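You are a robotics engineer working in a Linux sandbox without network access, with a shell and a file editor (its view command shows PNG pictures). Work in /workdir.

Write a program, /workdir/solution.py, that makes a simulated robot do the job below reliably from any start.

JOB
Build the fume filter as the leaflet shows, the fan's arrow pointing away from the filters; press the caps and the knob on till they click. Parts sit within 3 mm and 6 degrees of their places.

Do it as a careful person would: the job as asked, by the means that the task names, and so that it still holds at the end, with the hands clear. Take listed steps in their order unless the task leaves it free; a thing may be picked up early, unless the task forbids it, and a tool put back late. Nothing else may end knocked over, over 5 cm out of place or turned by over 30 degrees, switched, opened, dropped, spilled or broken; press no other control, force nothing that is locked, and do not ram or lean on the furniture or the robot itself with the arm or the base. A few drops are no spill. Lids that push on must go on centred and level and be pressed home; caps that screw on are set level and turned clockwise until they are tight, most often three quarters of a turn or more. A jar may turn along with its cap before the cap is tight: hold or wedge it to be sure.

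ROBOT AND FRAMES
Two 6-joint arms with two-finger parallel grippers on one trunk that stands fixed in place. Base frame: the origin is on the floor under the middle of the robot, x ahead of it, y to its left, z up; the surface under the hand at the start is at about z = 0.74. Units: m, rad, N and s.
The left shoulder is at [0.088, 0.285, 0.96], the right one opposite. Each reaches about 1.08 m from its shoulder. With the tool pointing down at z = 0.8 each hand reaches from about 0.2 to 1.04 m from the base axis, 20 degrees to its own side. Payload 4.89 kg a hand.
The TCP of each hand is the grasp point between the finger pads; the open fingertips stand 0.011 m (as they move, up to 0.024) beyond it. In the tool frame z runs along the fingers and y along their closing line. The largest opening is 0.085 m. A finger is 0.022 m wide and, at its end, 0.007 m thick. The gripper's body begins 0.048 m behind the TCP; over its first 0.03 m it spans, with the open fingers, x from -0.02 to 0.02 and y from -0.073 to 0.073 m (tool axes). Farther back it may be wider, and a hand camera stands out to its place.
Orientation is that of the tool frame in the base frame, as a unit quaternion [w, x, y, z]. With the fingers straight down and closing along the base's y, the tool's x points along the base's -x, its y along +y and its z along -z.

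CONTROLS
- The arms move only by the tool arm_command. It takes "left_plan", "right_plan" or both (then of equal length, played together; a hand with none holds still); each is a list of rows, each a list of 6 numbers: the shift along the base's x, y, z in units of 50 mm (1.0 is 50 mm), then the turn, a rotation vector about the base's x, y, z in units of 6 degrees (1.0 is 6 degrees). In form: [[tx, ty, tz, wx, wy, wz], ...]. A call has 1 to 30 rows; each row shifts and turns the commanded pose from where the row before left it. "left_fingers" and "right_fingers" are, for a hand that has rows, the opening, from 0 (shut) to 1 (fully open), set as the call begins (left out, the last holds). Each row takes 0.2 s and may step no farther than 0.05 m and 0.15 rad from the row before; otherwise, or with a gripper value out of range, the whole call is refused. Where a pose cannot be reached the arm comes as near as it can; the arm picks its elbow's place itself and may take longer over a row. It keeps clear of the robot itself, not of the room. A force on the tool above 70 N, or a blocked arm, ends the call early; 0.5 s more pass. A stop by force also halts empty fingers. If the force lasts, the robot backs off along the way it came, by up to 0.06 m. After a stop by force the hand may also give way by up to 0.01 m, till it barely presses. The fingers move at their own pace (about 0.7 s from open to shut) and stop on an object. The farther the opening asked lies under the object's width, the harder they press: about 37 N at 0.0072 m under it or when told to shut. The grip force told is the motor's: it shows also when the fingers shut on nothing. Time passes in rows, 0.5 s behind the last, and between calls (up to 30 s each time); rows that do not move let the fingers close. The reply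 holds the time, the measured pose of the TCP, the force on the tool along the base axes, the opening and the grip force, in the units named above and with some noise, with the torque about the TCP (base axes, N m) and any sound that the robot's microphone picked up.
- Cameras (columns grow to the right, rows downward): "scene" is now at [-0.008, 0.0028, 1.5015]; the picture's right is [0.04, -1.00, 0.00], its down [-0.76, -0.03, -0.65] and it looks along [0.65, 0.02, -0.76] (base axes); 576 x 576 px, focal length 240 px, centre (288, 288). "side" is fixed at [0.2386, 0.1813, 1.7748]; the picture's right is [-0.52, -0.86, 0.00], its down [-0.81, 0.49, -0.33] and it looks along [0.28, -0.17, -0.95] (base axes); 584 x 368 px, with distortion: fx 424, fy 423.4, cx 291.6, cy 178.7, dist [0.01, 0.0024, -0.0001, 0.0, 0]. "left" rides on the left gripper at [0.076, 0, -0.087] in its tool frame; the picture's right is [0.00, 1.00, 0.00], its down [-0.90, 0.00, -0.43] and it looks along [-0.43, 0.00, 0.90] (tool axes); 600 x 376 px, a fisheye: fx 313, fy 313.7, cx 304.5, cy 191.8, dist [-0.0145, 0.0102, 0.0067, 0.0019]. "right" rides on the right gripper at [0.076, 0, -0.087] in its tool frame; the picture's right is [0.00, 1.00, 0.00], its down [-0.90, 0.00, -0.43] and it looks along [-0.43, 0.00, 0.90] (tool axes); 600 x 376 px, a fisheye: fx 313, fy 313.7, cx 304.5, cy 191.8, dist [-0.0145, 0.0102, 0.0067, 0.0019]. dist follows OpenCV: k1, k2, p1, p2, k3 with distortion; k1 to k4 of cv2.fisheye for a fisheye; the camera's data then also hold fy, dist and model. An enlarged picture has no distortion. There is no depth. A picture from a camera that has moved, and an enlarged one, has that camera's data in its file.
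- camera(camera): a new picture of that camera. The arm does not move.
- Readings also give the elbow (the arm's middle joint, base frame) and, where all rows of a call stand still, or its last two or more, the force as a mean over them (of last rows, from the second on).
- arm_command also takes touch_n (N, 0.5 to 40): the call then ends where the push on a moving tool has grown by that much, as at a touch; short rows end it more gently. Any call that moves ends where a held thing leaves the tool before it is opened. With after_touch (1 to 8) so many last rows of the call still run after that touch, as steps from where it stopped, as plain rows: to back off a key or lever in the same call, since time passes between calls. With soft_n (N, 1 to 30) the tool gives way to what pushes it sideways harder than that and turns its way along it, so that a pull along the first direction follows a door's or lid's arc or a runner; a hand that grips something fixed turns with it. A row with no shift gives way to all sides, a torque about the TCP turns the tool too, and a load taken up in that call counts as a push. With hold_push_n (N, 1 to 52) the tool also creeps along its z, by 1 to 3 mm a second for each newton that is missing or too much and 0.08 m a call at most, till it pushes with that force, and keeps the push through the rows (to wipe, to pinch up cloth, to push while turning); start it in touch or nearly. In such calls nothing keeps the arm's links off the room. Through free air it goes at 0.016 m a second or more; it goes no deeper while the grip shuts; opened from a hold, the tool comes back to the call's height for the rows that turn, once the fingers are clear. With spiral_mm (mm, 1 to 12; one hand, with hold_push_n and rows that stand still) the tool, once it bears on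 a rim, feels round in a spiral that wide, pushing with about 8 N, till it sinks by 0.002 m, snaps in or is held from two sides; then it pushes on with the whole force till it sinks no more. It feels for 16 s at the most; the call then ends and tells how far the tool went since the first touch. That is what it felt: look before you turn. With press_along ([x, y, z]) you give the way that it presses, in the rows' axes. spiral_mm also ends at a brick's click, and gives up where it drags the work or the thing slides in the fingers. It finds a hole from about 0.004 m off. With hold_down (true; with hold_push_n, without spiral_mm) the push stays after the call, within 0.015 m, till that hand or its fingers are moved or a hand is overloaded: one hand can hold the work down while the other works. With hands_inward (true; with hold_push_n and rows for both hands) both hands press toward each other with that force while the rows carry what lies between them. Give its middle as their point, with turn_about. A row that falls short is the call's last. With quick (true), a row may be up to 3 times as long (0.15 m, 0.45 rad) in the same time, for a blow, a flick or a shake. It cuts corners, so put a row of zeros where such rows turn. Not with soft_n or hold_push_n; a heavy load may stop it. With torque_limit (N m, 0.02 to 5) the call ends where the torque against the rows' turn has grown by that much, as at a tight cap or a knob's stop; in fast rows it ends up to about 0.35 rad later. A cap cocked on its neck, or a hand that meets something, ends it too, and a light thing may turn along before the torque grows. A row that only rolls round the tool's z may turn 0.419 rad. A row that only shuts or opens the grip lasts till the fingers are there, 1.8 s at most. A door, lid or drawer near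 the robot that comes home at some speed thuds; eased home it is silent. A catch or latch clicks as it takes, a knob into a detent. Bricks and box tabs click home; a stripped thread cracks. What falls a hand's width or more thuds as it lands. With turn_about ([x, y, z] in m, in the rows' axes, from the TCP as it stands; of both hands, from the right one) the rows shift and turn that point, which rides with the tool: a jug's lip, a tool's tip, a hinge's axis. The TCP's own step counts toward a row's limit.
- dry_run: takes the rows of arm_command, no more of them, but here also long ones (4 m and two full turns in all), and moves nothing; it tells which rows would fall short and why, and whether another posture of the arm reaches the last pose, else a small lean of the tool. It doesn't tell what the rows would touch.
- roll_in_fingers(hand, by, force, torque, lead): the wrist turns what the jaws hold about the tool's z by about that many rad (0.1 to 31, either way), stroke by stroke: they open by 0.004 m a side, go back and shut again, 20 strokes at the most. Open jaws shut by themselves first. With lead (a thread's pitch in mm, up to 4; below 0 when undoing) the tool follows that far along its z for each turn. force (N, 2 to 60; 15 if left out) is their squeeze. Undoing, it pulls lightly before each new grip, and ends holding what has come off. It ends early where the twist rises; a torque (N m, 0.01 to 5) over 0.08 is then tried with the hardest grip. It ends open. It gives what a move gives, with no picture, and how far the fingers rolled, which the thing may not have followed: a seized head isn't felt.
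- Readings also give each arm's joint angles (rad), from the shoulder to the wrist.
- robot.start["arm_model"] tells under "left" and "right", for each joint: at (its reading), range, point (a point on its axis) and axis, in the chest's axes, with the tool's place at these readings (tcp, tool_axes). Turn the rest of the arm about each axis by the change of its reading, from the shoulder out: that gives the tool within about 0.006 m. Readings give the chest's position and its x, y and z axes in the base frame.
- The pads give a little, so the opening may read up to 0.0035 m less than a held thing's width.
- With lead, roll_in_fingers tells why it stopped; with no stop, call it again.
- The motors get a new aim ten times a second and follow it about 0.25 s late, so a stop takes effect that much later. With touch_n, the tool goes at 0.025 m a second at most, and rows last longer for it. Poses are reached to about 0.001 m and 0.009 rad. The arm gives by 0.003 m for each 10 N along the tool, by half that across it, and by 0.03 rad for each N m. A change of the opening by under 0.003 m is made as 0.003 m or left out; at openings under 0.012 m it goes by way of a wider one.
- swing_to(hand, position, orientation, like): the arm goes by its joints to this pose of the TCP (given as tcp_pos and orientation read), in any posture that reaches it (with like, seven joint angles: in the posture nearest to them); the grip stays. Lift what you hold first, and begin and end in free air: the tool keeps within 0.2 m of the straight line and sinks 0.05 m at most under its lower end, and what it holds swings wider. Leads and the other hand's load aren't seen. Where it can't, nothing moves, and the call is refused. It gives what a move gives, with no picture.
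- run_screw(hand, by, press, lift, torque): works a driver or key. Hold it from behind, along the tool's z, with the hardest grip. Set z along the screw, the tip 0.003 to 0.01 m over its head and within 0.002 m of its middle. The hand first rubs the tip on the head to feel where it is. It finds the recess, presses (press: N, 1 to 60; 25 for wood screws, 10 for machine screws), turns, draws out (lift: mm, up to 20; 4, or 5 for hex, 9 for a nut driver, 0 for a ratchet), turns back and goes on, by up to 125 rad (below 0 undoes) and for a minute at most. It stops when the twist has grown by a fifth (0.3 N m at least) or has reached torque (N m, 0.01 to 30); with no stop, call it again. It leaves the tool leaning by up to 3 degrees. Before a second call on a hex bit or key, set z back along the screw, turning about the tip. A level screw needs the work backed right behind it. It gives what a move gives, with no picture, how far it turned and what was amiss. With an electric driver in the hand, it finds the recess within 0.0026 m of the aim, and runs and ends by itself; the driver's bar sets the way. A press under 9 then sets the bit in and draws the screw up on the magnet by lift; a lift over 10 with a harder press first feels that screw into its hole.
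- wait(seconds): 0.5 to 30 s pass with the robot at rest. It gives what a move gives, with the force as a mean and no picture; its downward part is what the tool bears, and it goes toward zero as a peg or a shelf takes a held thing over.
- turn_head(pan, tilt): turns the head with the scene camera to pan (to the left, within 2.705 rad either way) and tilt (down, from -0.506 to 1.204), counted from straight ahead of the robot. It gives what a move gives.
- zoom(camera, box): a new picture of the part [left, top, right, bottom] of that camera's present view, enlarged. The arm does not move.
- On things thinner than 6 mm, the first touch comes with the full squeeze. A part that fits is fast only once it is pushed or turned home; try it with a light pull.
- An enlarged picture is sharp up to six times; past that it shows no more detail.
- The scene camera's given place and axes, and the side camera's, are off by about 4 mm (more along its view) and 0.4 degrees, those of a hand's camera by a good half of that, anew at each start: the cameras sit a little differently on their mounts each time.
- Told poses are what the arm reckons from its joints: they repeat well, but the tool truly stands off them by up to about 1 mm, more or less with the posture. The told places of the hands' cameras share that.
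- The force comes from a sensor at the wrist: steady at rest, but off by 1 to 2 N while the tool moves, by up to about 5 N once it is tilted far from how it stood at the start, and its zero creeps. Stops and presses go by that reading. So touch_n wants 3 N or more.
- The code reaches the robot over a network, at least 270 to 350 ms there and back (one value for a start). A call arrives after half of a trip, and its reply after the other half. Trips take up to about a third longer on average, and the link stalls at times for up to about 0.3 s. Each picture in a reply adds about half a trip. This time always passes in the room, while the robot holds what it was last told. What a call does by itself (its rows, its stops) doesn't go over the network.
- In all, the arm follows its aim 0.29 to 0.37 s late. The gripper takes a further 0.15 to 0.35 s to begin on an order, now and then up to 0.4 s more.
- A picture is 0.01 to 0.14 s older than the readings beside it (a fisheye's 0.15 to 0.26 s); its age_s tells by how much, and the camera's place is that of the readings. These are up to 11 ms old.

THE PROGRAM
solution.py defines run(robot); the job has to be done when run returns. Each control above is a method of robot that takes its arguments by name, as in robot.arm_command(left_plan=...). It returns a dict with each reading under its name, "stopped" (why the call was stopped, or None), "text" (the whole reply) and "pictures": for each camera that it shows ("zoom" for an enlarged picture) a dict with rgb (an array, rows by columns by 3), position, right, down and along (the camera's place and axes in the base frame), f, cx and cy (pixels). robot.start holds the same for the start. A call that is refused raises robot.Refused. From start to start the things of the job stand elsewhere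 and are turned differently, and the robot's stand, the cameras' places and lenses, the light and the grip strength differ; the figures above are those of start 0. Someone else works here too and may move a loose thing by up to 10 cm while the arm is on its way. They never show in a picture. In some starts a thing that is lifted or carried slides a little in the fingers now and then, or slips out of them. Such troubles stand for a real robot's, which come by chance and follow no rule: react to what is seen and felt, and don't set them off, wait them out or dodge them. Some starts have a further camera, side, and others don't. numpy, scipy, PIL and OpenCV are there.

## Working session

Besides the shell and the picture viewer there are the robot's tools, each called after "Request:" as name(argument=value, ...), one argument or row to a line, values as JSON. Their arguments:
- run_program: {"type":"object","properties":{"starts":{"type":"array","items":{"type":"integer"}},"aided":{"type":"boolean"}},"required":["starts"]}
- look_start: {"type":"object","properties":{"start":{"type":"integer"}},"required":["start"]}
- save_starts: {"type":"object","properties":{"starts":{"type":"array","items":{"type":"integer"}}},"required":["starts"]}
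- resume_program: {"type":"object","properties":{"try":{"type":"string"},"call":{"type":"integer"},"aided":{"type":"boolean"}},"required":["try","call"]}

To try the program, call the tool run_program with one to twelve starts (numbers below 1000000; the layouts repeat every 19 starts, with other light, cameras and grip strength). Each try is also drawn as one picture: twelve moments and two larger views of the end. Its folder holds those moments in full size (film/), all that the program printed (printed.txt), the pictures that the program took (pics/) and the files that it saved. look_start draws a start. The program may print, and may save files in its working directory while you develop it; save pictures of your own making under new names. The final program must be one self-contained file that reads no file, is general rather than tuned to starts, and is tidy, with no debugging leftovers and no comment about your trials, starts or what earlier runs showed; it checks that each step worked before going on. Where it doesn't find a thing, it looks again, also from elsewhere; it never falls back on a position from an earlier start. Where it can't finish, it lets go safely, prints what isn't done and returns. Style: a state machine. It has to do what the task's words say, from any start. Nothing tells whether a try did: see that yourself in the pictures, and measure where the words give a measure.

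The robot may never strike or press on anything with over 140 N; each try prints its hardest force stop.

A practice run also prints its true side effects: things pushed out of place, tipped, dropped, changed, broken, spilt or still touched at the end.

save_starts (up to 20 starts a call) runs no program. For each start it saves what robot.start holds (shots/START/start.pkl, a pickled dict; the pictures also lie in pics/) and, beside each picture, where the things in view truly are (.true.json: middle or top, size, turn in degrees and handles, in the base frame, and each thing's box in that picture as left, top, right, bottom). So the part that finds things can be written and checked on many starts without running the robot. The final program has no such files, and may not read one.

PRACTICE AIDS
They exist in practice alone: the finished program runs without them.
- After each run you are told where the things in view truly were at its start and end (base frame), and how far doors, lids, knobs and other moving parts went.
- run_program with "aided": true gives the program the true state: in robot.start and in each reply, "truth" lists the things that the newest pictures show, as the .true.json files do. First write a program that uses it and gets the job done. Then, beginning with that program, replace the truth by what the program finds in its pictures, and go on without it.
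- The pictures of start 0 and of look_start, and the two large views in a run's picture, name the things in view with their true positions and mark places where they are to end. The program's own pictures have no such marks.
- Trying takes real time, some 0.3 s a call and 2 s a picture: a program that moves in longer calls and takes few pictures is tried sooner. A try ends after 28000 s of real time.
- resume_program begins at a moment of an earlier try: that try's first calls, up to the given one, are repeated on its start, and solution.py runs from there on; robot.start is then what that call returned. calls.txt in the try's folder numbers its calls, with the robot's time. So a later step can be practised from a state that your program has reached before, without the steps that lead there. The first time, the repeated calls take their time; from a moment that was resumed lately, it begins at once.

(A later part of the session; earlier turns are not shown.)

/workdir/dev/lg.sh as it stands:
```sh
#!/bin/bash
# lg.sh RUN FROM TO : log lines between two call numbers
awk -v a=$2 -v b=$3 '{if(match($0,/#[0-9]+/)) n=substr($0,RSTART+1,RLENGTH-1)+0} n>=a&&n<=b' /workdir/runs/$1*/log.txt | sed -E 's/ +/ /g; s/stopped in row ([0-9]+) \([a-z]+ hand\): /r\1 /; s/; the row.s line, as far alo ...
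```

Request:
run_program(
  starts=[203,204,205,206,207,208,209,210,211,213,214,216],
)

```text
start 203: the program ran to its end; ended at 1413 s after 586 calls; force stops 0; side effects: none; picture: runs/023_start203/film.png
truly, at the start (base frame, m): filter base middle [0.675, -0.043, 0.794], turned -93.0 degrees; slotted post middle [0.634, -0.235, 0.79], turned -99.0 degrees; slotted post middle [0.634, -0.295, 0.79], turned -92.0 degrees; slotted post middle [0.635, -0.355, 0.79], turned -85.0 degrees; slotted post middle [0.635, -0.415, 0.79], turned -78.0 degrees; side window middle [0.693, -0.324, 0.789], turned 0.0 degrees; end grille middle [0.56, 0.175, 0.789], turned -90.0 degrees; side window middle [0.743, -0.324, 0.789], turned 0.0 degrees; end grille middle [0.695, 0.37, 0.789], turned -90.0 degrees; dust screen middle [0.56, 0.235, 0.789], turned -90.0 degrees; pleated filter middle [0.764, 0.326, 0.789], turned 88.0 degrees; carbon cassette middle [0.56, 0.375, 0.789], turned -90.0 degrees; carbon cassette middle [0.695, 0.205, 0.789], turned -90.0 degrees; filter fan middle [0.56, 0.305, 0.789], turned 90.0 degrees; filter lid middle [0.49, -0.342, 0.763], turned 103.0 degrees; rod cap middle [0.557, 0.263, 0.756], turned -166.0 degrees
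truly, at the end (base frame, m): filter base middle [0.675, -0.043, 0.794], turned -93.0 degrees; slotted post middle [0.653, 0.058, 0.793], turned -93.0 degrees; slotted post middle [0.753, 0.052, 0.793], turned -92.0 degrees; slotted post middle [0.742, -0.148, 0.793], turned -93.0 degrees; slotted post middle [0.642, -0.142, 0.793], turned -93.0 degrees; side window middle [0.747, -0.048, 0.792], turned 177.0 degrees; end grille middle [0.692, -0.145, 0.792], turned -93.0 degrees; side window middle [0.647, -0.043, 0.792], turned 177.0 degrees; end grille middle [0.704, 0.055, 0.792], turned -93.0 degrees; dust screen middle [0.702, 0.027, 0.792], turned -93.0 degrees; pleated filter middle [0.699, -0.005, 0.792], turned 87.0 degrees; carbon cassette middle [0.696, -0.072, 0.792], turned -93.0 degrees; carbon cassette middle [0.698, -0.04, 0.792], turned -93.0 degrees; filter fan middle [0.694, -0.109, 0.792], turned -93.0 degrees; filter lid middle [0.698, -0.045, 0.848], turned -93.0 degrees; rod cap middle [0.642, -0.142, 0.847], turned -110.0 degrees
The fume filter is built.
end t=1412 calls=586 pics=149 cpu=131

start 204: the program ran to its end; ended at 1832 s after 708 calls; force stops 0; side effects: none; picture: runs/023_start204/film.png
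truly, at the start (base frame, m): filter base middle [0.772, -0.071, 0.794], turned 97.0 degrees; slotted post middle [0.749, -0.287, 0.79], turned -104.0 degrees; slotted post middle [0.744, -0.347, 0.79], turned -97.0 degrees; slotted post middle [0.739, -0.407, 0.79], turned -90.0 degrees; slotted post middle [0.734, -0.466, 0.79], turned -83.0 degrees; side window middle [0.799, -0.382, 0.789], turned -5.0 degrees; end grille middle [0.66, 0.125, 0.789], turned -90.0 degrees; side window middle [0.849, -0.386, 0.789], turned -5.0 degrees; end grille middle [0.795, 0.32, 0.789], turned -90.0 degrees; dust screen middle [0.66, 0.185, 0.789], turned -90.0 degrees; pleated filter middle [0.795, 0.24, 0.789], turned -90.0 degrees; carbon cassette middle [0.66, 0.325, 0.789], turned -90.0 degrees; carbon cassette middle [0.795, 0.155, 0.789], turned -90.0 degrees; filter fan middle [0.66, 0.255, 0.789], turned 90.0 degrees; filter lid middle [0.632, -0.368, 0.763], turned -95.0 degrees; rod cap middle [0.727, 0.257, 0.756], turned -27.0 degrees
truly, at the end (base frame, m): filter base middle [0.772, -0.071, 0.794], turned 97.0 degrees; slotted post middle [0.713, -0.18, 0.793], turned -82.0 degrees; slotted post middle [0.812, -0.167, 0.793], turned -83.0 degrees; slotted post middle [0.787, 0.032, 0.793], turned -83.0 degrees; slotted post middle [0.688, 0.019, 0.793], turned -82.0 degrees; side window middle [0.8, -0.068, 0.792], turned -173.0 degrees; end grille middle [0.763, -0.173, 0.792], turned -83.0 degrees; side window middle [0.7, -0.08, 0.792], turned 7.0 degrees; end grille middle [0.737, 0.025, 0.792], turned -83.0 degrees; dust screen middle [0.759, -0.145, 0.792], turned -83.0 degrees; pleated filter middle [0.754, -0.113, 0.792], turned -83.0 degrees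; carbon cassette middle [0.75, -0.078, 0.792], turned -83.0 degrees; carbon cassette middle [0.746, -0.046, 0.792], turned -83.0 degrees; filter fan middle [0.742, -0.01, 0.792], turned 97.0 degrees; filter lid middle [0.749, -0.075, 0.848], turned 97.0 degrees; rod cap middle [0.686, -0.07, 0.76], turned 99.0 degrees
Stopped: not found.
Not done: cap, knob
end t=1832 calls=708 pics=203 cpu=241

start 205: the program ran to its end; ended at 1579 s after 644 calls; force stops 0; side effects: none; picture: runs/023_start205/film.png
truly, at the start (base frame, m): filter base middle [0.698, 0.094, 0.794], turned -97.0 degrees; slotted post middle [0.649, -0.13, 0.79], turned -101.0 degrees; slotted post middle [0.646, -0.19, 0.79], turned -94.0 degrees; slotted post middle [0.644, -0.25, 0.79], turned -87.0 degrees; slotted post middle [0.641, -0.31, 0.79], turned -80.0 degrees; side window middle [0.703, -0.223, 0.789], turned -2.0 degrees; end grille middle [0.56, 0.275, 0.789], turned -90.0 degrees; side window middle [0.753, -0.225, 0.789], turned -2.0 degrees; end grille middle [0.695, 0.47, 0.789], turned -90.0 degrees; dust screen middle [0.56, 0.335, 0.789], turned -90.0 degrees; pleated filter middle [0.695, 0.39, 0.789], turned -90.0 degrees; carbon cassette middle [0.56, 0.475, 0.789], turned -90.0 degrees; carbon cassette middle [0.695, 0.305, 0.789], turned -90.0 degrees; filter fan middle [0.56, 0.405, 0.789], turned 90.0 degrees; filter lid middle [0.516, -0.303, 0.763], turned -104.0 degrees; rod cap middle [0.64, 0.504, 0.756], turned 169.0 degrees
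truly, at the end (base frame, m): filter base middle [0.699, 0.094, 0.794], turned -97.0 degrees; slotted post middle [0.783, 0.185, 0.793], turned -97.0 degrees; slotted post middle [0.659, -0.001, 0.793], turned -97.0 degrees; slotted post middle [0.758, -0.014, 0.793], turned -98.0 degrees; slotted post middle [0.683, 0.197, 0.793], turned -7.0 degrees; side window middle [0.77, 0.085, 0.792], turned -7.0 degrees; end grille middle [0.732, 0.191, 0.792], turned -97.0 degrees; side window middle [0.67, 0.098, 0.792], turned -7.0 degrees; end grille middle [0.709, -0.007, 0.792], turned -97.0 degrees; dust screen middle [0.729, 0.163, 0.792], turned -97.0 degrees; pleated filter middle [0.725, 0.131, 0.792], turned -97.0 degrees; carbon cassette middle [0.717, 0.064, 0.792], turned -97.0 degrees; carbon cassette middle [0.721, 0.096, 0.792], turned -97.0 degrees; filter fan middle [0.713, 0.028, 0.792], turned -97.0 degrees; filter lid middle [0.721, 0.092, 0.848], turned -97.0 degrees; rod cap middle [0.683, 0.197, 0.847], turned 147.0 degrees
The fume filter is built.
end t=1578 calls=644 pics=154 cpu=152

start 206: the program ran to its end; ended at 1621 s after 662 calls; force stops 0; side effects: none; picture: runs/023_start206/film.png
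truly, at the start (base frame, m): filter base middle [0.7, 0.014, 0.794], turned 7.0 degrees; slotted post middle [0.687, -0.173, 0.79], turned -92.0 degrees; slotted post middle [0.694, -0.233, 0.79], turned -85.0 degrees; slotted post middle [0.701, -0.292, 0.79], turned -78.0 degrees; slotted post middle [0.708, -0.352, 0.79], turned -71.0 degrees; side window middle [0.755, -0.256, 0.789], turned 7.0 degrees; end grille middle [0.61, 0.225, 0.789], turned -90.0 degrees; side window middle [0.805, -0.25, 0.789], turned 7.0 degrees; end grille middle [0.745, 0.42, 0.789], turned -90.0 degrees; dust screen middle [0.61, 0.285, 0.789], turned -90.0 degrees; pleated filter middle [0.826, 0.36, 0.788], turned 59.0 degrees; carbon cassette middle [0.61, 0.425, 0.789], turned -90.0 degrees; carbon cassette middle [0.745, 0.255, 0.789], turned -90.0 degrees; filter fan middle [0.61, 0.355, 0.789], turned 90.0 degrees; filter lid middle [0.588, -0.275, 0.763], turned -83.0 degrees; rod cap middle [0.531, 0.346, 0.756], turned -134.0 degrees
truly, at the end (base frame, m): filter base middle [0.701, 0.013, 0.794], turned 8.0 degrees; slotted post middle [0.605, -0.027, 0.793], turned -82.0 degrees; slotted post middle [0.804, -0.001, 0.793], turned -82.0 degrees; slotted post middle [0.791, 0.098, 0.793], turned -84.0 degrees; slotted post middle [0.592, 0.071, 0.793], turned -82.0 degrees; side window middle [0.705, -0.014, 0.792], turned 98.0 degrees; end grille middle [0.797, 0.048, 0.792], turned -172.0 degrees; side window middle [0.691, 0.084, 0.792], turned 98.0 degrees; end grille middle [0.599, 0.022, 0.792], turned -173.0 degrees; dust screen middle [0.627, 0.025, 0.792], turned -173.0 degrees; pleated filter middle [0.659, 0.03, 0.792], turned 8.0 degrees; carbon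 cassette middle [0.725, 0.039, 0.792], turned -173.0 degrees; carbon cassette middle [0.693, 0.034, 0.792], turned -173.0 degrees; filter fan middle [0.762, 0.044, 0.792], turned 8.0 degrees; filter lid middle [0.698, 0.035, 0.848], turned 8.0 degrees; rod cap middle [0.79, 0.098, 0.847], turned -172.0 degrees
The fume filter is built.
end t=1621 calls=662 pics=157 cpu=159

start 207: the program ran to its end; ended at 1567 s after 638 calls; force stops 0; side effects: none; picture: runs/023_start207/film.png
truly, at the start (base frame, m): filter base middle [0.729, 0.047, 0.794], turned -21.0 degrees; slotted post middle [0.745, -0.161, 0.79], turned -100.0 degrees; slotted post middle [0.744, -0.221, 0.79], turned -93.0 degrees; slotted post middle [0.742, -0.281, 0.79], turned -86.0 degrees; slotted post middle [0.741, -0.341, 0.79], turned -79.0 degrees; side window middle [0.801, -0.252, 0.789], turned -1.0 degrees; end grille middle [0.66, 0.225, 0.789], turned -90.0 degrees; side window middle [0.851, -0.254, 0.789], turned -1.0 degrees; end grille middle [0.795, 0.42, 0.789], turned -90.0 degrees; dust screen middle [0.66, 0.285, 0.789], turned -90.0 degrees; pleated filter middle [0.922, 0.447, 0.751], turned -54.0 degrees; carbon cassette middle [0.66, 0.425, 0.789], turned -90.0 degrees; carbon cassette middle [0.795, 0.255, 0.789], turned -90.0 degrees; filter fan middle [0.66, 0.355, 0.789], turned 90.0 degrees; filter lid middle [0.619, -0.321, 0.763], turned -108.0 degrees; rod cap middle [0.57, 0.43, 0.756], turned -90.0 degrees
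truly, at the end (base frame, m): filter base middle [0.729, 0.046, 0.794], turned -21.0 degrees; slotted post middle [0.848, 0.077, 0.793], turned -112.0 degrees; slotted post middle [0.662, 0.15, 0.793], turned -21.0 degrees; slotted post middle [0.812, -0.016, 0.793], turned -112.0 degrees; slotted post middle [0.626, 0.057, 0.793], turned -21.0 degrees; side window middle [0.756, 0.114, 0.792], turned -111.0 degrees; end grille middle [0.831, 0.031, 0.792], turned -21.0 degrees; side window middle [0.719, 0.02, 0.792], turned -111.0 degrees; end grille middle [0.644, 0.104, 0.792], turned -21.0 degrees; dust screen middle [0.671, 0.093, 0.792], turned -21.0 degrees; pleated filter middle [0.701, 0.081, 0.792], turned 159.0 degrees; carbon cassette middle [0.763, 0.057, 0.792], turned -21.0 degrees; carbon cassette middle [0.733, 0.069, 0.792], turned -21.0 degrees; filter fan middle [0.797, 0.043, 0.792], turned -21.0 degrees; filter lid middle [0.737, 0.067, 0.848], turned 159.0 degrees; rod cap middle [0.848, 0.077, 0.847], turned -127.0 degrees
The fume filter is built.
end t=1567 calls=638 pics=156 cpu=173

start 208: the program ran to its end; ended at 1628 s after 624 calls; force stops 0; side effects: none; picture: runs/023_start208/film.png
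truly, at the start (base frame, m): filter base middle [0.791, 0.099, 0.794], turned -88.0 degrees; slotted post middle [0.81, -0.13, 0.79], turned -106.0 degrees; slotted post middle [0.803, -0.189, 0.79], turned -99.0 degrees; slotted post middle [0.796, -0.249, 0.79], turned -92.0 degrees; slotted post middle [0.788, -0.308, 0.79], turned -85.0 degrees; side window middle [0.857, -0.226, 0.789], turned -7.0 degrees; end grille middle [0.71, 0.275, 0.789], turned -90.0 degrees; side window middle [0.906, -0.232, 0.789], turned -7.0 degrees; end grille middle [0.845, 0.47, 0.789], turned -90.0 degrees; dust screen middle [0.71, 0.335, 0.789], turned -90.0 degrees; pleated filter middle [0.812, 0.418, 0.789], turned -62.0 degrees; carbon cassette middle [0.71, 0.475, 0.789], turned -90.0 degrees; carbon cassette middle [0.845, 0.305, 0.789], turned -90.0 degrees; filter fan middle [0.71, 0.405, 0.789], turned 90.0 degrees; filter lid middle [0.667, -0.265, 0.763], turned -112.0 degrees; rod cap middle [0.612, 0.505, 0.756], turned 12.0 degrees
truly, at the end (base frame, m): filter base middle [0.791, 0.099, 0.794], turned -88.0 degrees; slotted post middle [0.86, 0.201, 0.793], turned -88.0 degrees; slotted post middle [0.76, 0.198, 0.793], turned -88.0 degrees; slotted post middle [0.866, 0.0, 0.793], turned -88.0 degrees; slotted post middle [0.766, -0.002, 0.793], turned -88.0 degrees; side window middle [0.863, 0.101, 0.792], turned -178.0 degrees; end grille middle [0.816, -0.001, 0.792], turned -88.0 degrees; side window middle [0.763, 0.097, 0.792], turned 2.0 degrees; end grille middle [0.81, 0.199, 0.792], turned -88.0 degrees; dust screen middle [0.81, 0.171, 0.792], turned -88.0 degrees; pleated filter middle [0.812, 0.138, 0.792], turned -88.0 degrees; carbon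 cassette middle [0.814, 0.072, 0.792], turned -88.0 degrees; carbon cassette middle [0.812, 0.104, 0.792], turned -88.0 degrees; filter fan middle [0.815, 0.035, 0.792], turned -88.0 degrees; filter lid middle [0.813, 0.099, 0.848], turned -88.0 degrees; rod cap middle [0.76, 0.198, 0.847], turned 85.0 degrees
The fume filter is built.
end t=1628 calls=624 pics=154 cpu=154

start 209: the program ran to its end; ended at 2444 s after 591 calls; force stops 0; side effects: none; picture: runs/023_start209/film.png
truly, at the start (base frame, m): filter base middle [0.6, 0.023, 0.794], turned -87.0 degrees; slotted post middle [0.577, -0.182, 0.79], turned -98.0 degrees; slotted post middle [0.578, -0.242, 0.79], turned -91.0 degrees; slotted post middle [0.578, -0.302, 0.79], turned -84.0 degrees; slotted post middle [0.579, -0.362, 0.79], turned -77.0 degrees; side window middle [0.636, -0.271, 0.789], turned 1.0 degrees; end grille middle [0.51, 0.232, 0.789], turned -90.0 degrees; side window middle [0.686, -0.27, 0.789], turned 1.0 degrees; end grille middle [0.646, 0.426, 0.789], turned -90.0 degrees; dust screen middle [0.51, 0.292, 0.789], turned -90.0 degrees; pleated filter middle [0.764, 0.355, 0.751], turned 23.0 degrees; carbon cassette middle [0.511, 0.432, 0.789], turned -90.0 degrees; carbon cassette middle [0.645, 0.261, 0.789], turned -90.0 degrees; filter fan middle [0.511, 0.362, 0.789], turned 90.0 degrees; filter lid middle [0.468, -0.273, 0.763], turned -89.0 degrees; rod cap middle [0.579, 0.328, 0.756], turned 14.0 degrees
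truly, at the end (base frame, m): filter base middle [0.604, 0.023, 0.794], turned -86.0 degrees; slotted post middle [0.583, -0.079, 0.793], turned -87.0 degrees; slotted post middle [0.682, -0.072, 0.793], turned -84.0 degrees; slotted post middle [0.669, 0.128, 0.793], turned -90.0 degrees; slotted post middle [0.569, 0.121, 0.793], turned -82.0 degrees; side window middle [0.636, -0.271, 0.789], turned 1.0 degrees; end grille middle [0.51, 0.231, 0.789], turned -90.0 degrees; side window middle [0.686, -0.27, 0.789], turned 1.0 degrees; end grille middle [0.646, 0.425, 0.789], turned -90.0 degrees; dust screen middle [0.62, 0.103, 0.792], turned -86.0 degrees; pleated filter middle [0.623, 0.074, 0.793], turned -86.0 degrees; carbon cassette middle [0.626, 0.018, 0.786], turned -86.0 degrees; carbon cassette middle [0.624, 0.048, 0.789], turned -86.0 degrees; filter fan middle [0.63, -0.04, 0.792], turned -86.0 degrees; filter lid middle [0.468, -0.273, 0.763], turned -89.0 degrees; rod cap middle [0.579, 0.327, 0.756], turned 14.0 degrees
Stopped: no headway with the dust screen.
Not done: dust screen, pleated filter, carbon cassette, carbon cassette, fan, end grille, end grille, side window, side window, lid, cap, cap, cap, cap, knob
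end t=2444 calls=591 pics=148 cpu=1220

start 210: the program ran to its end; ended at 1649 s after 659 calls; force stops 0; side effects: none; picture: runs/023_start210/film.png
truly, at the start (base frame, m): filter base middle [0.736, 0.079, 0.794], turned -4.0 degrees; slotted post middle [0.729, -0.124, 0.79], turned -99.0 degrees; slotted post middle [0.729, -0.184, 0.79], turned -92.0 degrees; slotted post middle [0.729, -0.244, 0.79], turned -85.0 degrees; slotted post middle [0.729, -0.304, 0.79], turned -78.0 degrees; side window middle [0.787, -0.214, 0.789], turned 0.0 degrees; end grille middle [0.657, 0.29, 0.789], turned -91.0 degrees; side window middle [0.837, -0.214, 0.789], turned 0.0 degrees; end grille middle [0.794, 0.484, 0.789], turned -91.0 degrees; dust screen middle [0.657, 0.35, 0.789], turned -91.0 degrees; pleated filter middle [0.831, 0.437, 0.789], turned -91.0 degrees; carbon cassette middle [0.659, 0.49, 0.789], turned -91.0 degrees; carbon cassette middle [0.792, 0.319, 0.789], turned -91.0 degrees; filter fan middle [0.658, 0.42, 0.789], turned 89.0 degrees; filter lid middle [0.602, -0.324, 0.763], turned 98.0 degrees; rod cap middle [0.728, 0.458, 0.756], turned 33.0 degrees
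truly, at the end (base frame, m): filter base middle [0.737, 0.079, 0.794], turned -4.0 degrees; slotted post middle [0.842, 0.144, 0.793], turned -94.0 degrees; slotted post middle [0.835, 0.044, 0.793], turned -94.0 degrees; slotted post middle [0.636, 0.058, 0.793], turned -4.0 degrees; slotted post middle [0.643, 0.158, 0.793], turned -94.0 degrees; side window middle [0.735, 0.051, 0.792], turned -94.0 degrees; end grille middle [0.839, 0.094, 0.792], turned 176.0 degrees; side window middle [0.742, 0.151, 0.792], turned -94.0 degrees; end grille middle [0.64, 0.107, 0.792], turned 176.0 degrees; dust screen middle [0.667, 0.106, 0.792], turned 176.0 degrees; pleated filter middle [0.699, 0.104, 0.792], turned 176.0 degrees; carbon cassette middle [0.766, 0.1, 0.792], turned 176.0 degrees; carbon cassette middle [0.734, 0.102, 0.792], turned 176.0 degrees; filter fan middle [0.802, 0.097, 0.792], turned -4.0 degrees; filter lid middle [0.739, 0.1, 0.848], turned 176.0 degrees; rod cap middle [0.835, 0.044, 0.847], turned -2.0 degrees
The fume filter is built.
end t=1649 calls=659 pics=168 cpu=202

start 211: the program ran to its end; ended at 1332 s after 574 calls; force stops 0; side effects: none; picture: runs/023_start211/film.png
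truly, at the start (base frame, m): filter base middle [0.747, -0.013, 0.794], turned -88.0 degrees; slotted post middle [0.751, -0.225, 0.79], turned -103.0 degrees; slotted post middle [0.747, -0.284, 0.79], turned -96.0 degrees; slotted post middle [0.743, -0.344, 0.79], turned -89.0 degrees; slotted post middle [0.739, -0.404, 0.79], turned -82.0 degrees; side window middle [0.803, -0.318, 0.789], turned -4.0 degrees; end grille middle [0.66, 0.175, 0.789], turned -90.0 degrees; side window middle [0.853, -0.322, 0.789], turned -4.0 degrees; end grille middle [0.795, 0.37, 0.789], turned -90.0 degrees; dust screen middle [0.66, 0.235, 0.789], turned -90.0 degrees; pleated filter middle [0.776, 0.326, 0.789], turned 111.0 degrees; carbon cassette middle [0.66, 0.375, 0.789], turned -90.0 degrees; carbon cassette middle [0.795, 0.205, 0.789], turned -90.0 degrees; filter fan middle [0.66, 0.305, 0.789], turned 90.0 degrees; filter lid middle [0.636, -0.307, 0.763], turned -94.0 degrees; rod cap middle [0.57, 0.38, 0.756], turned -90.0 degrees
truly, at the end (base frame, m): filter base middle [0.747, -0.013, 0.794], turned -88.0 degrees; slotted post middle [0.716, 0.086, 0.793], turned -88.0 degrees; slotted post middle [0.823, -0.11, 0.793], turned -88.0 degrees; slotted post middle [0.816, 0.09, 0.793], turned -87.0 degrees; slotted post middle [0.723, -0.114, 0.793], turned -88.0 degrees; side window middle [0.82, -0.01, 0.792], turned 2.0 degrees; end grille middle [0.774, -0.112, 0.792], turned -88.0 degrees; side window middle [0.719, -0.013, 0.792], turned 2.0 degrees; end grille middle [0.766, 0.087, 0.792], turned -88.0 degrees; dust screen middle [0.767, 0.059, 0.792], turned -88.0 degrees; pleated filter middle [0.768, 0.027, 0.792], turned 92.0 degrees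; carbon cassette middle [0.77, -0.039, 0.792], turned -88.0 degrees; carbon cassette middle [0.769, -0.008, 0.792], turned -88.0 degrees; filter fan middle [0.772, -0.076, 0.792], turned -88.0 degrees; filter lid middle [0.77, -0.013, 0.848], turned -88.0 degrees; rod cap middle [0.816, 0.09, 0.847], turned -120.0 degrees
The fume filter is built.
end t=1332 calls=574 pics=139 cpu=128

start 213: the program ran to its end; ended at 1624 s after 652 calls; force stops 0; side effects: none; picture: runs/023_start213/film.png
truly, at the start (base frame, m): filter base middle [0.697, 0.026, 0.794], turned -86.0 degrees; slotted post middle [0.634, -0.188, 0.79], turned -100.0 degrees; slotted post middle [0.633, -0.248, 0.79], turned -93.0 degrees; slotted post middle [0.632, -0.308, 0.79], turned -86.0 degrees; slotted post middle [0.63, -0.368, 0.79], turned -79.0 degrees; side window middle [0.69, -0.279, 0.789], turned -1.0 degrees; end grille middle [0.56, 0.225, 0.789], turned -90.0 degrees; side window middle [0.74, -0.28, 0.789], turned -1.0 degrees; end grille middle [0.695, 0.42, 0.789], turned -90.0 degrees; dust screen middle [0.56, 0.285, 0.789], turned -90.0 degrees; pleated filter middle [0.667, 0.384, 0.789], turned 86.0 degrees; carbon cassette middle [0.56, 0.425, 0.789], turned -90.0 degrees; carbon cassette middle [0.695, 0.255, 0.789], turned -90.0 degrees; filter fan middle [0.56, 0.355, 0.789], turned 90.0 degrees; filter lid middle [0.522, -0.276, 0.763], turned -91.0 degrees; rod cap middle [0.658, 0.346, 0.756], turned 94.0 degrees
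truly, at the end (base frame, m): filter base middle [0.697, 0.026, 0.794], turned -86.0 degrees; slotted post middle [0.663, 0.124, 0.793], turned -85.0 degrees; slotted post middle [0.763, 0.131, 0.793], turned -86.0 degrees; slotted post middle [0.776, -0.069, 0.793], turned -86.0 degrees; slotted post middle [0.676, -0.076, 0.793], turned -86.0 degrees; side window middle [0.669, 0.024, 0.792], turned 4.0 degrees; end grille middle [0.726, -0.072, 0.792], turned -86.0 degrees; side window middle [0.77, 0.03, 0.792], turned 4.0 degrees; end grille middle [0.713, 0.128, 0.792], turned -86.0 degrees; dust screen middle [0.715, 0.099, 0.792], turned -86.0 degrees; pleated filter middle [0.717, 0.067, 0.792], turned 94.0 degrees; carbon cassette middle [0.72, 0.0, 0.792], turned -86.0 degrees; carbon cassette middle [0.719, 0.033, 0.792], turned -86.0 degrees; filter fan middle [0.723, -0.036, 0.792], turned -87.0 degrees; filter lid middle [0.719, 0.028, 0.848], turned -86.0 degrees; rod cap middle [0.763, 0.131, 0.847], turned 79.0 degrees
The fume filter is built.
end t=1624 calls=652 pics=161 cpu=153

start 214: the program ran to its end; ended at 1835 s after 717 calls; force stops 0; side effects: none; picture: runs/023_start214/film.png
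truly, at the start (base frame, m): filter base middle [0.753, -0.003, 0.794], turned -171.0 degrees; slotted post middle [0.747, -0.228, 0.79], turned -98.0 degrees; slotted post middle [0.747, -0.288, 0.79], turned -91.0 degrees; slotted post middle [0.748, -0.348, 0.79], turned -84.0 degrees; slotted post middle [0.748, -0.408, 0.79], turned -77.0 degrees; side window middle [0.805, -0.317, 0.789], turned 1.0 degrees; end grille middle [0.66, 0.175, 0.789], turned -90.0 degrees; side window middle [0.855, -0.317, 0.789], turned 1.0 degrees; end grille middle [0.795, 0.37, 0.789], turned -90.0 degrees; dust screen middle [0.66, 0.235, 0.789], turned -90.0 degrees; pleated filter middle [0.874, 0.305, 0.788], turned 71.0 degrees; carbon cassette middle [0.66, 0.375, 0.789], turned -90.0 degrees; carbon cassette middle [0.795, 0.205, 0.789], turned -90.0 degrees; filter fan middle [0.66, 0.305, 0.789], turned 90.0 degrees; filter lid middle [0.638, -0.375, 0.763], turned -90.0 degrees; rod cap middle [0.728, 0.378, 0.756], turned 51.0 degrees
truly, at the end (base frame, m): filter base middle [0.752, -0.004, 0.794], turned -170.0 degrees; slotted post middle [0.666, -0.092, 0.793], turned -80.0 degrees; slotted post middle [0.863, -0.058, 0.793], turned -80.0 degrees; slotted post middle [0.846, 0.041, 0.793], turned -78.0 degrees; slotted post middle [0.65, 0.007, 0.793], turned -80.0 degrees; side window middle [0.765, -0.075, 0.792], turned 100.0 degrees; end grille middle [0.658, -0.042, 0.792], turned -170.0 degrees; side window middle [0.748, 0.024, 0.792], turned 100.0 degrees; end grille middle [0.855, -0.009, 0.792], turned -170.0 degrees; dust screen middle [0.827, -0.014, 0.792], turned -170.0 degrees; pleated filter middle [0.795, -0.019, 0.792], turned 10.0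 degrees; carbon cassette middle [0.729, -0.031, 0.792], turned -170.0 degrees; carbon cassette middle [0.761, -0.025, 0.792], turned -170.0 degrees; filter fan middle [0.694, -0.037, 0.792], turned -170.0 degrees; filter lid middle [0.756, -0.025, 0.848], turned 10.0 degrees; rod cap middle [0.666, -0.092, 0.847], turned 0.0 degrees
The fume filter is built.
end t=1835 calls=717 pics=179 cpu=228

start 216: the program ran to its end; ended at 1390 s after 581 calls; force stops 0; side effects: none; picture: runs/023_start216/film.png
truly, at the start (base frame, m): filter base middle [0.812, -0.023, 0.794], turned -88.0 degrees; slotted post middle [0.809, -0.225, 0.79], turned -104.0 degrees; slotted post middle [0.804, -0.285, 0.79], turned -97.0 degrees; slotted post middle [0.8, -0.345, 0.79], turned -90.0 degrees; slotted post middle [0.795, -0.404, 0.79], turned -83.0 degrees; side window middle [0.86, -0.319, 0.789], turned -5.0 degrees; end grille middle [0.703, 0.181, 0.789], turned -93.0 degrees; side window middle [0.91, -0.324, 0.789], turned -5.0 degrees; end grille middle [0.847, 0.369, 0.789], turned -93.0 degrees; dust screen middle [0.706, 0.24, 0.789], turned -93.0 degrees; pleated filter middle [0.97, 0.349, 0.751], turned 85.0 degrees; carbon cassette middle [0.713, 0.38, 0.789], turned -93.0 degrees; carbon cassette middle [0.839, 0.204, 0.789], turned -93.0 degrees; filter fan middle [0.709, 0.31, 0.789], turned 87.0 degrees; filter lid middle [0.692, -0.306, 0.763], turned -95.0 degrees; rod cap middle [0.712, 0.346, 0.756], turned 102.0 degrees
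truly, at the end (base frame, m): filter base middle [0.812, -0.023, 0.794], turned -88.0 degrees; slotted post middle [0.78, 0.076, 0.793], turned -88.0 degrees; slotted post middle [0.88, 0.08, 0.793], turned -87.0 degrees; slotted post middle [0.888, -0.12, 0.793], turned -88.0 degrees; slotted post middle [0.788, -0.124, 0.793], turned -88.0 degrees; side window middle [0.884, -0.019, 0.792], turned 2.0 degrees; end grille middle [0.839, -0.122, 0.792], turned -87.0 degrees; side window middle [0.784, -0.024, 0.792], turned 2.0 degrees; end grille middle [0.83, 0.078, 0.792], turned -88.0 degrees; dust screen middle [0.832, 0.049, 0.792], turned -88.0 degrees; pleated filter middle [0.832, 0.018, 0.792], turned -88.0 degrees; carbon cassette middle [0.835, -0.05, 0.792], turned -88.0 degrees; carbon cassette middle [0.834, -0.017, 0.792], turned -88.0 degrees; filter fan middle [0.836, -0.086, 0.792], turned -88.0 degrees; filter lid middle [0.834, -0.021, 0.848], turned -88.0 degrees; rod cap middle [0.78, 0.076, 0.847], turned 0.0 degrees
The fume filter is built.
end t=1390 calls=581 pics=144 cpu=135
```

```bash
cd /workdir; python3 dev/sum.py 023 | grep -v -E "^   1[4-8] (cap|knob) #[0-9]+: a\.[0-9]+ a\.[0-9]+ [lr][0-9]+ snap h[-0-9.]+ c\.[6-9][0-9]$" | cut -c1-330; grep -h -c INJECT runs/023*/log.txt | tr '\n' ' '
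```

```text
023_start203 19 built #585 1407s cpu131
   2 post #100: a.84 r0 RECOVER#113height 116.1 at [674. 56. 909. -0. -0. 86.] SEARCH#116 a.87 l10 h0.2 c.85
   6 cassette #225: a.95 l0 slid(0.52>0.92 x0 z16 r-0) h-0.5 c.97
   13 lid #424: a.95 r0 slid(0.47>0.87 x1 z8 r-0) h-0.5 c.94
   16 cap #504: a.91 a.18 l0 snap h-0.7 c.71 HIGH0.78
   17 cap #530: SEARCH#530 a.93 a.18 l0 snap h-2.0 c.74
023_start204 17 built #707 1820s cpu241
   3 post #125: a.81 r0 RECOVER#132height 38.2 at [ 732. -467. 830. 0. -0. 97.] SEARCH#135 a.81 r0 h0.6 c.82
   5 filter #195: a.87 l10 slid(0.70>0.83 x0 z3 r-0) h-0.1 c.98
   6 cassette #222: a.95 l0 slid(0.53>0.89 x-0 z7 r0) h-0.5 c.98
   10 grille #322: a.91 l0 RECOVER#341height 93.7 at [ 737. 27. 886. 0. 0. 97.] c.99
   12 window #380: a.83 r0 RECOVER#392height 122.8 at [ 821. -333. 915. -48. 173. 0.] SEARCH#395 a.12 r1H HAND_OVER#408 slid(0.34>0.66 x3 z-0 r3) h22.0 c.87
   13 lid #444: a.96 r0 RECOVER#452height -46.0 at [ 630. -367. 802. -0. 0. -95.] SEARCH#455 a.96 r0 h-0.1 c.94
   16 cap #542: a.92 a.17 l10 RECOVER#552height 36.7 at [ 703. -138. 882. 0. 0. 149.] SEARCH#555 SEARCH#562 SEARCH#569 SEARCH#575 a.97 a.20 l10 snap h-2.2 c.77
   17 cap #605: SEARCH#605 SEARCH#611 SEARCH#618 SEARCH#625 SEARCH#631 SEARCH#637 SEARCH#643 SEARCH#649 SEARCH#656 SEARCH#663 SEARCH#669 SEARCH#675 SEARCH#681 SEARCH#687 SEARCH#694 SEARCH#701
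023_start205 19 built #643 1573s cpu152
   7 cassette #234: a.95 l0 slid(0.51>0.93 x0 z8 r0) h-0.5 c.95
   8 fan #263: a.95 l0 RECOVER#283height 22.5 at [712. 26. 815. -0. -0. -97.] c.94
   10 grille #318: a.91 l0 RECOVER#328height 122.7 at [707. 293. 916. -0. 0. 88.] SEARCH#331 a.99 l24H a.99 l31H HAND_OVER#352 slid(0.78>0.89 x-3 z1 r-0) h-0.0 c.98
   11 window #386: a.75 r0 RECOVER#409height 44.0 at [ 772. 86. 837. 0. 0. 173.] c.74
   13 lid #447: a.97 r0 RECOVER#458height 41.4 at [ 537. -221. 889. -0. -0. 77.] SEARCH#461 a.97 r0 h-0.4 c.95
   14 cap #493: a.95 a.19 l0 RECOVER#519height 13.9 at [782. 183. 861. 0. -0. 173.] c.68 PRESS#526 snap c.70
   17 cap #584: SEARCH#584 a.84 a.15 l0 snap h-2.1 c.70
   18 knob #617: a.90 a.14 l10 snap h-3.5 c.58
023_start206 19 built #661 1615s cpu159
   1 post #80: a.84 r10 RECOVER#101height 78.4 at [ 791. 97. 871. 0. 0. 97.] c.79
   4 screen #161: a.95 l0 slid(0.67>0.90 x-1 z4 r0) h0.3 c.95
   5 filter #189: a.92 l6 slid(0.62>0.89 x-1 z7 r-0) slid(0.43>0.91 x1 z6 r-0) h-0.2 c.98
   6 cassette #217: a.94 l0 slid(0.39>0.56 x3 z1 r-2) slid(0.56>0.89 x-1 z19 r-0) RECOVER#230height 27.6 at [695. 15. 820. -0. -0. 8.] SEARCH#233 a.96 r4 h-0.2 c.94
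   8 fan #286: a.96 l0 slid(0.34>0.89 x-0 z12 r-0) h0.2 c.93
   11 window #366: a.96 r0 h20.3 c.67 SEARCH#397
   14 cap #467: a.83 a.16 l0 RECOVER#478height 34.0 at [749. 71. 881. -0. 0. -1.] SEARCH#481 a.93 a.18 l0 snap h-2.1 c.72
   16 cap #536: a.81 a.15 l10 RECOVER#546height 34.9 at [605. -28. 882. -0. -0. -37.] c.76 PRESS#553 snap c.76
   17 cap #561: a.90 a.15 l45> a.04 a.82 l0> a.08 a.17 l45> slid(0.33>0.81 x5 z-2 r0) a.92 a.18 l0 snap h-2.6 c.75
   18 knob #630: a.81 a.17 l10 RECOVER#646height 21.3 at [782. -46. 792. -0. -0. 97.] c.53 PRESS#653 c.54
023_start207 19 built #637 1561s cpu173
   4 screen #152: a.95 l0 slid(0.84>0.97 x0 z2 r-0) h-0.0 c.94
   5 filter #178: a.97 l10H HAND_OVER#185 slid(0.40>0.91 x5 z6 r5) MISS 22.6 h-0.2 c.95
   7 cassette #254: a.96 l0 slid(0.51>0.93 x-0 z11 r0) h-0.3 c.95
   8 fan #283: a.95 l0 slid(0.48>0.93 x-2 z5 r0) slid(0.38>0.93 x-1 z8 r0) h0.0 c.95
   10 grille #342: a.91 l0 thud RECOVER#350height 123.3 at [764. 357. 916. -0. -0. 104.] SEARCH#353 a.62 l4 h7.2 c.99
   12 window #426: SEARCH#426 a.86 r0 RECOVER#458height 22.9 at [719. 22. 815. -0. -0. 69.] c.79
   16 cap #547: a.92 a.18 l45> a.91 a.17 l0 snap h-2.1 c.72
023_start208 19 built #623 1622s cpu154
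   17 cap #506: a.01 a.00 SEARCH#508 a.85 a.14 l45> RECOVER#524height 38.6 at [623. 226. 886. 118. -37. 67.] SEARCH#527 a.83 a.14 l0PUSH SHOVE#537 SEARCH#540 a.94 a.79 l45> a.88 a.16 l45> slid(0.71>0.78 x-2 z1 r-0) a.83 a.16 l0 snap h-2.5 c.71
   18 knob #598: a.86 a.13 l10 snap h-3.8 c.59
023_start209 4 built #591 2444s cpu1220
   4 screen #500: a.94 l11> a.88 l11> a.86 l11> a.89 l21> a.92 l15> a.96 l11> a.87 l15> a.91 l23> a.88 l23> a.91 r15> a.93 l15> a.92 r23>
   5 filter #183: a.97 l10H HAND_OVER#190 h-0.2 c.96
   6 cassette #221: a.93 l0 slid(0.44>0.91 x-0 z13 r0) h-0.2 c.95
   7 cassette #303: a.89 r0DRAG(fan) SHOVE#308 SEARCH#310 a.87 r0DRAG SHOVE#321 SEARCH#323 a.88 r0DRAG(fan) SHOVE#334 SEARCH#336 a.89 r0DRAG SHOVE#347 SEARCH#349 a.94 r0PUSH(fan) SHOVE#359 SEARCH#362 a.91 a.89 r0DRAG SHOVE#378 SEARCH#380 a.94 r0DRAG(fan) SHOVE#391 SEARCH#393 a.92 r0DRAG(fan) SHOVE#404 SEARCH#406 a.94 r0DRAG(fan)
   8 fan #278: a.95 l0 RECOVER#292height 30.5 at [606. -42. 822. -0. -0. -87.] SEARCH#295
023_start210 19 built #658 1643s cpu202
   1 post #71: a.78 r10 RECOVER#82height 122.7 at [835. 1. 916. 0. -0. 87.] SEARCH#85 a.79 r10 h0.6 c.72
   3 post #141: a.75 r0 a.82 r0 RECOVER#162height 108.0 at [635. 59. 900. -0. -0. 86.] c.45 SEARCH#169 a.90 r1 SEARCH#186 a.86 r1 h0.6 c.82
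   9 grille #343: a.90 l0 RECOVER#362height 87.0 at [838. 92. 879. 0. 0. -5.] c.99
   12 window #428: SEARCH#428 a.82 r0 h20.5 c.80
   14 cap #493: a.94 a.19 l0 RECOVER#504height 35.0 at [841. 144. 882. -0. 0. -4.] c.25 SEARCH#511 a.89 a.20 l0 snap h-3.2 c.78
   16 cap #572: SEARCH#572 a.90 a.18 l0 snap h-2.5 c.78
   18 knob #629: a.93 a.17 a.95 a.15 r10 snap h-3.9 c.67
023_start211 19 built #573 1326s cpu128
   8 fan #259: a.94 l0 slid(0.41>0.94 x0 z9 r0) h0.1 c.94
023_start213 19 built #651 1619s cpu153
   1 post #72: a.80 r10 RECOVER#93height 99.3 at [ 762. 130. 892. 6. -180. -0.] c.80
   5 filter #183: a.93 l0 slid(0.15>0.51 x-2 z4 r-4) slid(0.51>0.62 x-2 z11 r-6) slid(0.52>0.66 x3 z9 r-3) slid(0.61>0.67 x-5 z5 r-1) slid(0.67>0.75 x-7 z7 r-7) MISS 22.7 slid(0.65>0.76 x-4 z1 r-6) slid(0.78>0.88 x-2 z-0 r-4) MISS 22.7 h-1.1 c.97
   6 cassette #234: a.94 l0 slid(0.51>0.90 x0 z7 r-0) h-0.3 c.96
   7 cassette #261: a.96 l0 RECOVER#278height 105.2 at [711. 11. 897. -0. 0. 94.] SEARCH#281
   10 grille #346: a.87 l0 slid(0.58>0.66 x-1 z5 r3) slid(0.66>0.83 x-0 z13 r-0) h2.5 c.99
   15 cap #486: a.84 a.16 l0 slid(0.39>0.83 x2 z1 r-1) snap h-3.7 c.77
   18 knob #564: a.03 a.85 l20> a.19 a.05 l20> a.68 a.09 l20PUSH SHOVE#583 SEARCH#586 a.19 a.66 l20> slid(0.76>0.84 x3 z-0 r-0) a.82 a.16 l45> slid(0.37>0.77 x-3 z-0 r-1) a.93 a.13 r10 snap h-4.3 c.65
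023_start214 19 built #716 1830s cpu227
   1 post #73: a.81 r10 RECOVER#97height 87.4 at [848. 41. 880. -0. -0. 99.] c.74
   3 post #129: a.84 r0 thud RECOVER#137height 123.2 at [670. 12. 915. -0. 0. 100.] SEARCH#140 a.92 r4H SEARCH#157 a.92 l6H SEARCH#174 a.03 l0PUSH SHOVE#184 SEARCH#187 a.86 l7H HAND_OVER#200 h0.8 c.81
   4 screen #233: a.97 l10 slid(0.50>0.94 x3 z16 r-0) h0.1 c.98
   9 grille #363: a.90 l10 slid(0.80>0.87 x-4 z1 r-0) h0.6 c.99
   11 window #420: a.93 r0 thud RECOVER#429height 124.1 at [ 798. -258. 916. 0. 0. 31.] SEARCH#432 a.05 r0 h20.3 c.68 SEARCH#472
   12 window #479: a.88 r0 RECOVER#486height 36.7 at [ 856. -317. 829. 0. -0. 1.] SEARCH#489 a.83 r0 h20.8 c.83
   15 cap #576: a.93 a.18 l0 slid(0.82>0.88 x-1 z-2 r1) h-0.5 snap c.78
   17 cap #633: SEARCH#633 a.82 a.16 l0 RECOVER#655height 28.2 at [638. 7. 875. -0. 0. 165.] SEARCH#658 a.93 a.18 l0 snap h-2.8 c.79
023_start216 19 built #580 1384s cpu135
   4 screen #157: a.59 l4 h-0.3 c.93
   5 filter #182: a.67 l10H HAND_OVER#189 h-0.2 c.95
   8 fan #268: a.94 l20 slid(0.50>0.97 x-4 z-2 r-1) h1.1 c.94
   14 cap #441: a.89 a.17 r0 RECOVER#457height 20.3 at [ 888. -119. 867. 0. -0. 17.] c.74 PRESS#464 snap c.75
   17 cap #522: SEARCH#522 a.90 a.18 l0 snap h-1.4 c.77
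   18 knob #554: a.83 a.15 l10 snap h-3.6 c.59
3 3 6 6 3 1 2 4 1 1 3 1 
```

```bash
cd /workdir && dev/lg.sh 023_start206 640 662 200; dev/lg.sh 020_start188 622 640 200 | grep -v "fit#.*s=[14] "
```

```text
 fit#640 assembly s=6 q=0.88 [-0.57 0.14 0.3 -0.01 0.01 -0.08]
 fit#640 knob s=0.6 q=0.33 [-0.71 -0.53 -0.42 -0.01 -0.06 -0. ]
 fit#640 knob s=4 q=0.58 [-1.46 -1.59 -0.44 -0.19 -0.02 -0.02]
 fit#640 knob s=4 q=0.55 [-0.83 -1.5 -6.49 -0.18 0.05 -0.02]
 fit#640 knob s=4 q=0.35 [-2.79 -0.45 -9.77 -0.03 2.77 -0. ]
align [18 knob] #640 1572s cpu 159 
 #641 1576s l 6r [783.9 -48. 829.6] F [ 0.4 -0.5 1.5] o 22.1 
 fit#643 assembly s=1.5 q=0.84 [-0.19 0.07 -0.02 -0.01 0. 0.01]
 fit#643 knob s=0.6 q=0.63 [ 0.41 -0.32 0.16 -0.09 -0. -0.01]
 fit#643 knob s=4 q=0.64 [ 0.97 -0.37 -0.7 -0.08 0.1 -0.01]
 fit#643 knob s=4 q=0.64 [ 1.4 -0.32 -6.41 -0.1 0.05 -0.01]
 fit#643 knob s=4 q=0.62 [ 2.32 -0.36 -12.81 -0.07 0.37 -0.01]
 INJECT align 4
 after inject o 0.0
recover [18 knob] #646 1576s cpu 159 height 21.3 at [782. -46. 792. -0. -0. 97.]
 #647 1586s l 5r fingers=0.3 [784.3 -47.9 811.6] F [-0.3 -0.8 1.3] o 24.8 
 #648 1587s l 1r [784.3 -47.9 811.5] F [-0.5 -0.6 1. ] o 24.8 
 #649 1589s l 5r [784.3 -47.8 841.4] F [-0.1 -0.7 1. ] o 24.8 
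check [18 knob] #649 1589s cpu 159 
 #650 1591s l 8r [782.5 -50. 900.7] F [ 0.4 -0.8 1.1] o 24.8 
 #651 1594s l 5r fingers=1.0 [782.5 -50. 900.7] F [ 0.6 -1.2 0.9] o 85.3 
 #652 1596s l 1r [782.5 -50. 900.7] F [ 0.2 -1. 1.2] o 85.3 
 fit#653 assembly s=2 q=0.93 [-0.02 0.17 -0.1 0. 0. 0.03]
 fit#653 knob s=0.6 q=0.53 [ 0.18 -0.2 0.06 0.02 -0.05 -0.01]
 fit#653 knob s=1 q=0.53 [ 0.01 0.55 -0.89 -0.02 -0.29 -0.31]
press [18 knob] #653 1596s cpu 159 
 #654 1600s l 8r fingers=0.0 [782.9 -49.6 817.1] F [ 0.1 -0.8 1.2] o 0.0 
 #655 1603s l 9r touch_n=8 [783.1 -50.1 804.7] F [-0.6 -1.3 7.1] o 0.0 
 #656 1606s l 10r _push_n=45 s_along=[ 0 0 -1] [783.1 -51.1 803.4] F [-10.4 5.1 44.6] o 0.0 
 #657 1608s l 5r [783. -50.2 810. ] F [-0.6 -0.5 1.4] o 0.0 
check [18 knob] #657 1608s cpu 159 
 #658 1611s l 9r [782.1 -48.4 900.7] F [-0.4 0.1 0.1] o 0.0 
 #659 1614s l 5r fingers=1.0 [782.1 -48.4 900.7] F [-0.3 -0.3 0. ] o 85.3 
 #660 1615s l 1r [782.1 -48.4 900.7] F [-0.2 -0.5 0.2] o 85.3 
 fit#661 assembly s=2 q=0.93 [ 0.17 -0.17 -0.01 -0. 0. 0.01]
 fit#661 knob s=0.6 q=0.54 [ 0.01 -0.23 0.07 0.02 -0.06 0. ]
 fit#661 knob s=1 q=0.57 [-0.16 0.53 -1.18 -0.05 -0.27 -0.25]
choose [19 ] #661 1615s cpu 159 
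finish [19 ] #661 1615s cpu 159 
 #662 1621s l 22r [ 350.3 454.9 1170.2] F [ 0.5 -0.2 0.1] o 85.3 
 #622 1557s r 7r [771.5 -47.6 809.5] F [-0.5 -0.3 0.9] o 22.0 
 #623 1560s r 7r [772. -47. 808.7] F [-0.6 0.3 0.1] o 22.0 
 settled 3 [ 0.19 0.05 -0.58] [ 0.06 -0.2 -0.04]
insert [18 knob] #623 1560s cpu 185 height 20.9
 #624 1563s r 17r touch_n=6 [772. -47. 795.7] F [-0.4 0.2 1.1] o 22.0 r13 TOUCH 
 #625 1566s r 10r _push_n=35 s_along=[ 0 0 -1] [772.3 -46.3 785.1] F [-9.1 -1.1 34.1] o 22.0 
release [18 knob] #625 1566s cpu 185 height -2.7
 #626 1569s r 5r fingers=0.3 [772.4 -46.2 785.1] F [-0.8 -0.2 0.7] o 24.9 
 #627 1570s r 1r [772.3 -46.2 785.1] F [-0.5 -0.1 0.6] o 24.9 
 #628 1572s r 5r [771.7 -47.4 797.5] F [-0.3 -0.1 0.3] o 24.9 
check [18 knob] #628 1572s cpu 186 
 #629 1575s r 9r [771. -47. 901.1] F [-0.4 -0.2 0.4] o 24.9 
 #630 1578s r 5r fingers=1.0 [771.6 -47. 901.3] F [-0.6 0.2 0.4] o 85.3 
 #631 1579s r 1r [771.6 -47. 901.3] F [-0.6 0.2 0.3] o 85.3 
 fit#632 assembly s=2 q=0.72 [-0.55 -0.47 0.28 -0. -0.01 0.27]
 fit#632 knob s=0.6 q=0.65 [ 0.4 0.46 0.09 -0.13 0.03 0. ]
press [18 knob] #632 1579s cpu 186 
 #633 1583s r 8r fingers=0.0 [770.9 -48.3 816.4] F [-0.6 0.2 0.8] o 0.0 
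 #634 1586s r 9r touch_n=8 [770.8 -48.6 805. ] F [-0.7 -1.7 6.7] o 0.0 
 #635 1589s r 10r _push_n=45 s_along=[ 0 0 -1] [771.2 -49.3 803.4] F [-12.7 -6.1 45.9] o 0.0 
 #636 1591s r 5r [771.4 -48.1 810. ] F [-1.2 0.4 -0.7] o 0.0 
check [18 knob] #636 1591s cpu 186 
 #637 1593s r 9r [770.5 -48.5 900.5] F [-0.8 -0.3 0.1] o 0.0 
 #638 1596s r 5r fingers=1.0 [770.5 -48.5 900.5] F [-0.7 -0.2 -0.2] o 85.3 
 #639 1597s r 1r [770.5 -48.5 900.5] F [-0.9 -0.1 -0.2] o 85.3 
 fit#640 assembly s=2 q=0.73 [ 0.04 0.17 0.19 -0. -0.01 0.04]
 fit#640 knob s=0.6 q=0.68 [ 0.31 0.68 0.13 -0.09 0. 0.01]
choose [19 ] #640 1597s cpu 186 
finish [19 ] #640 1597s cpu 186 
```

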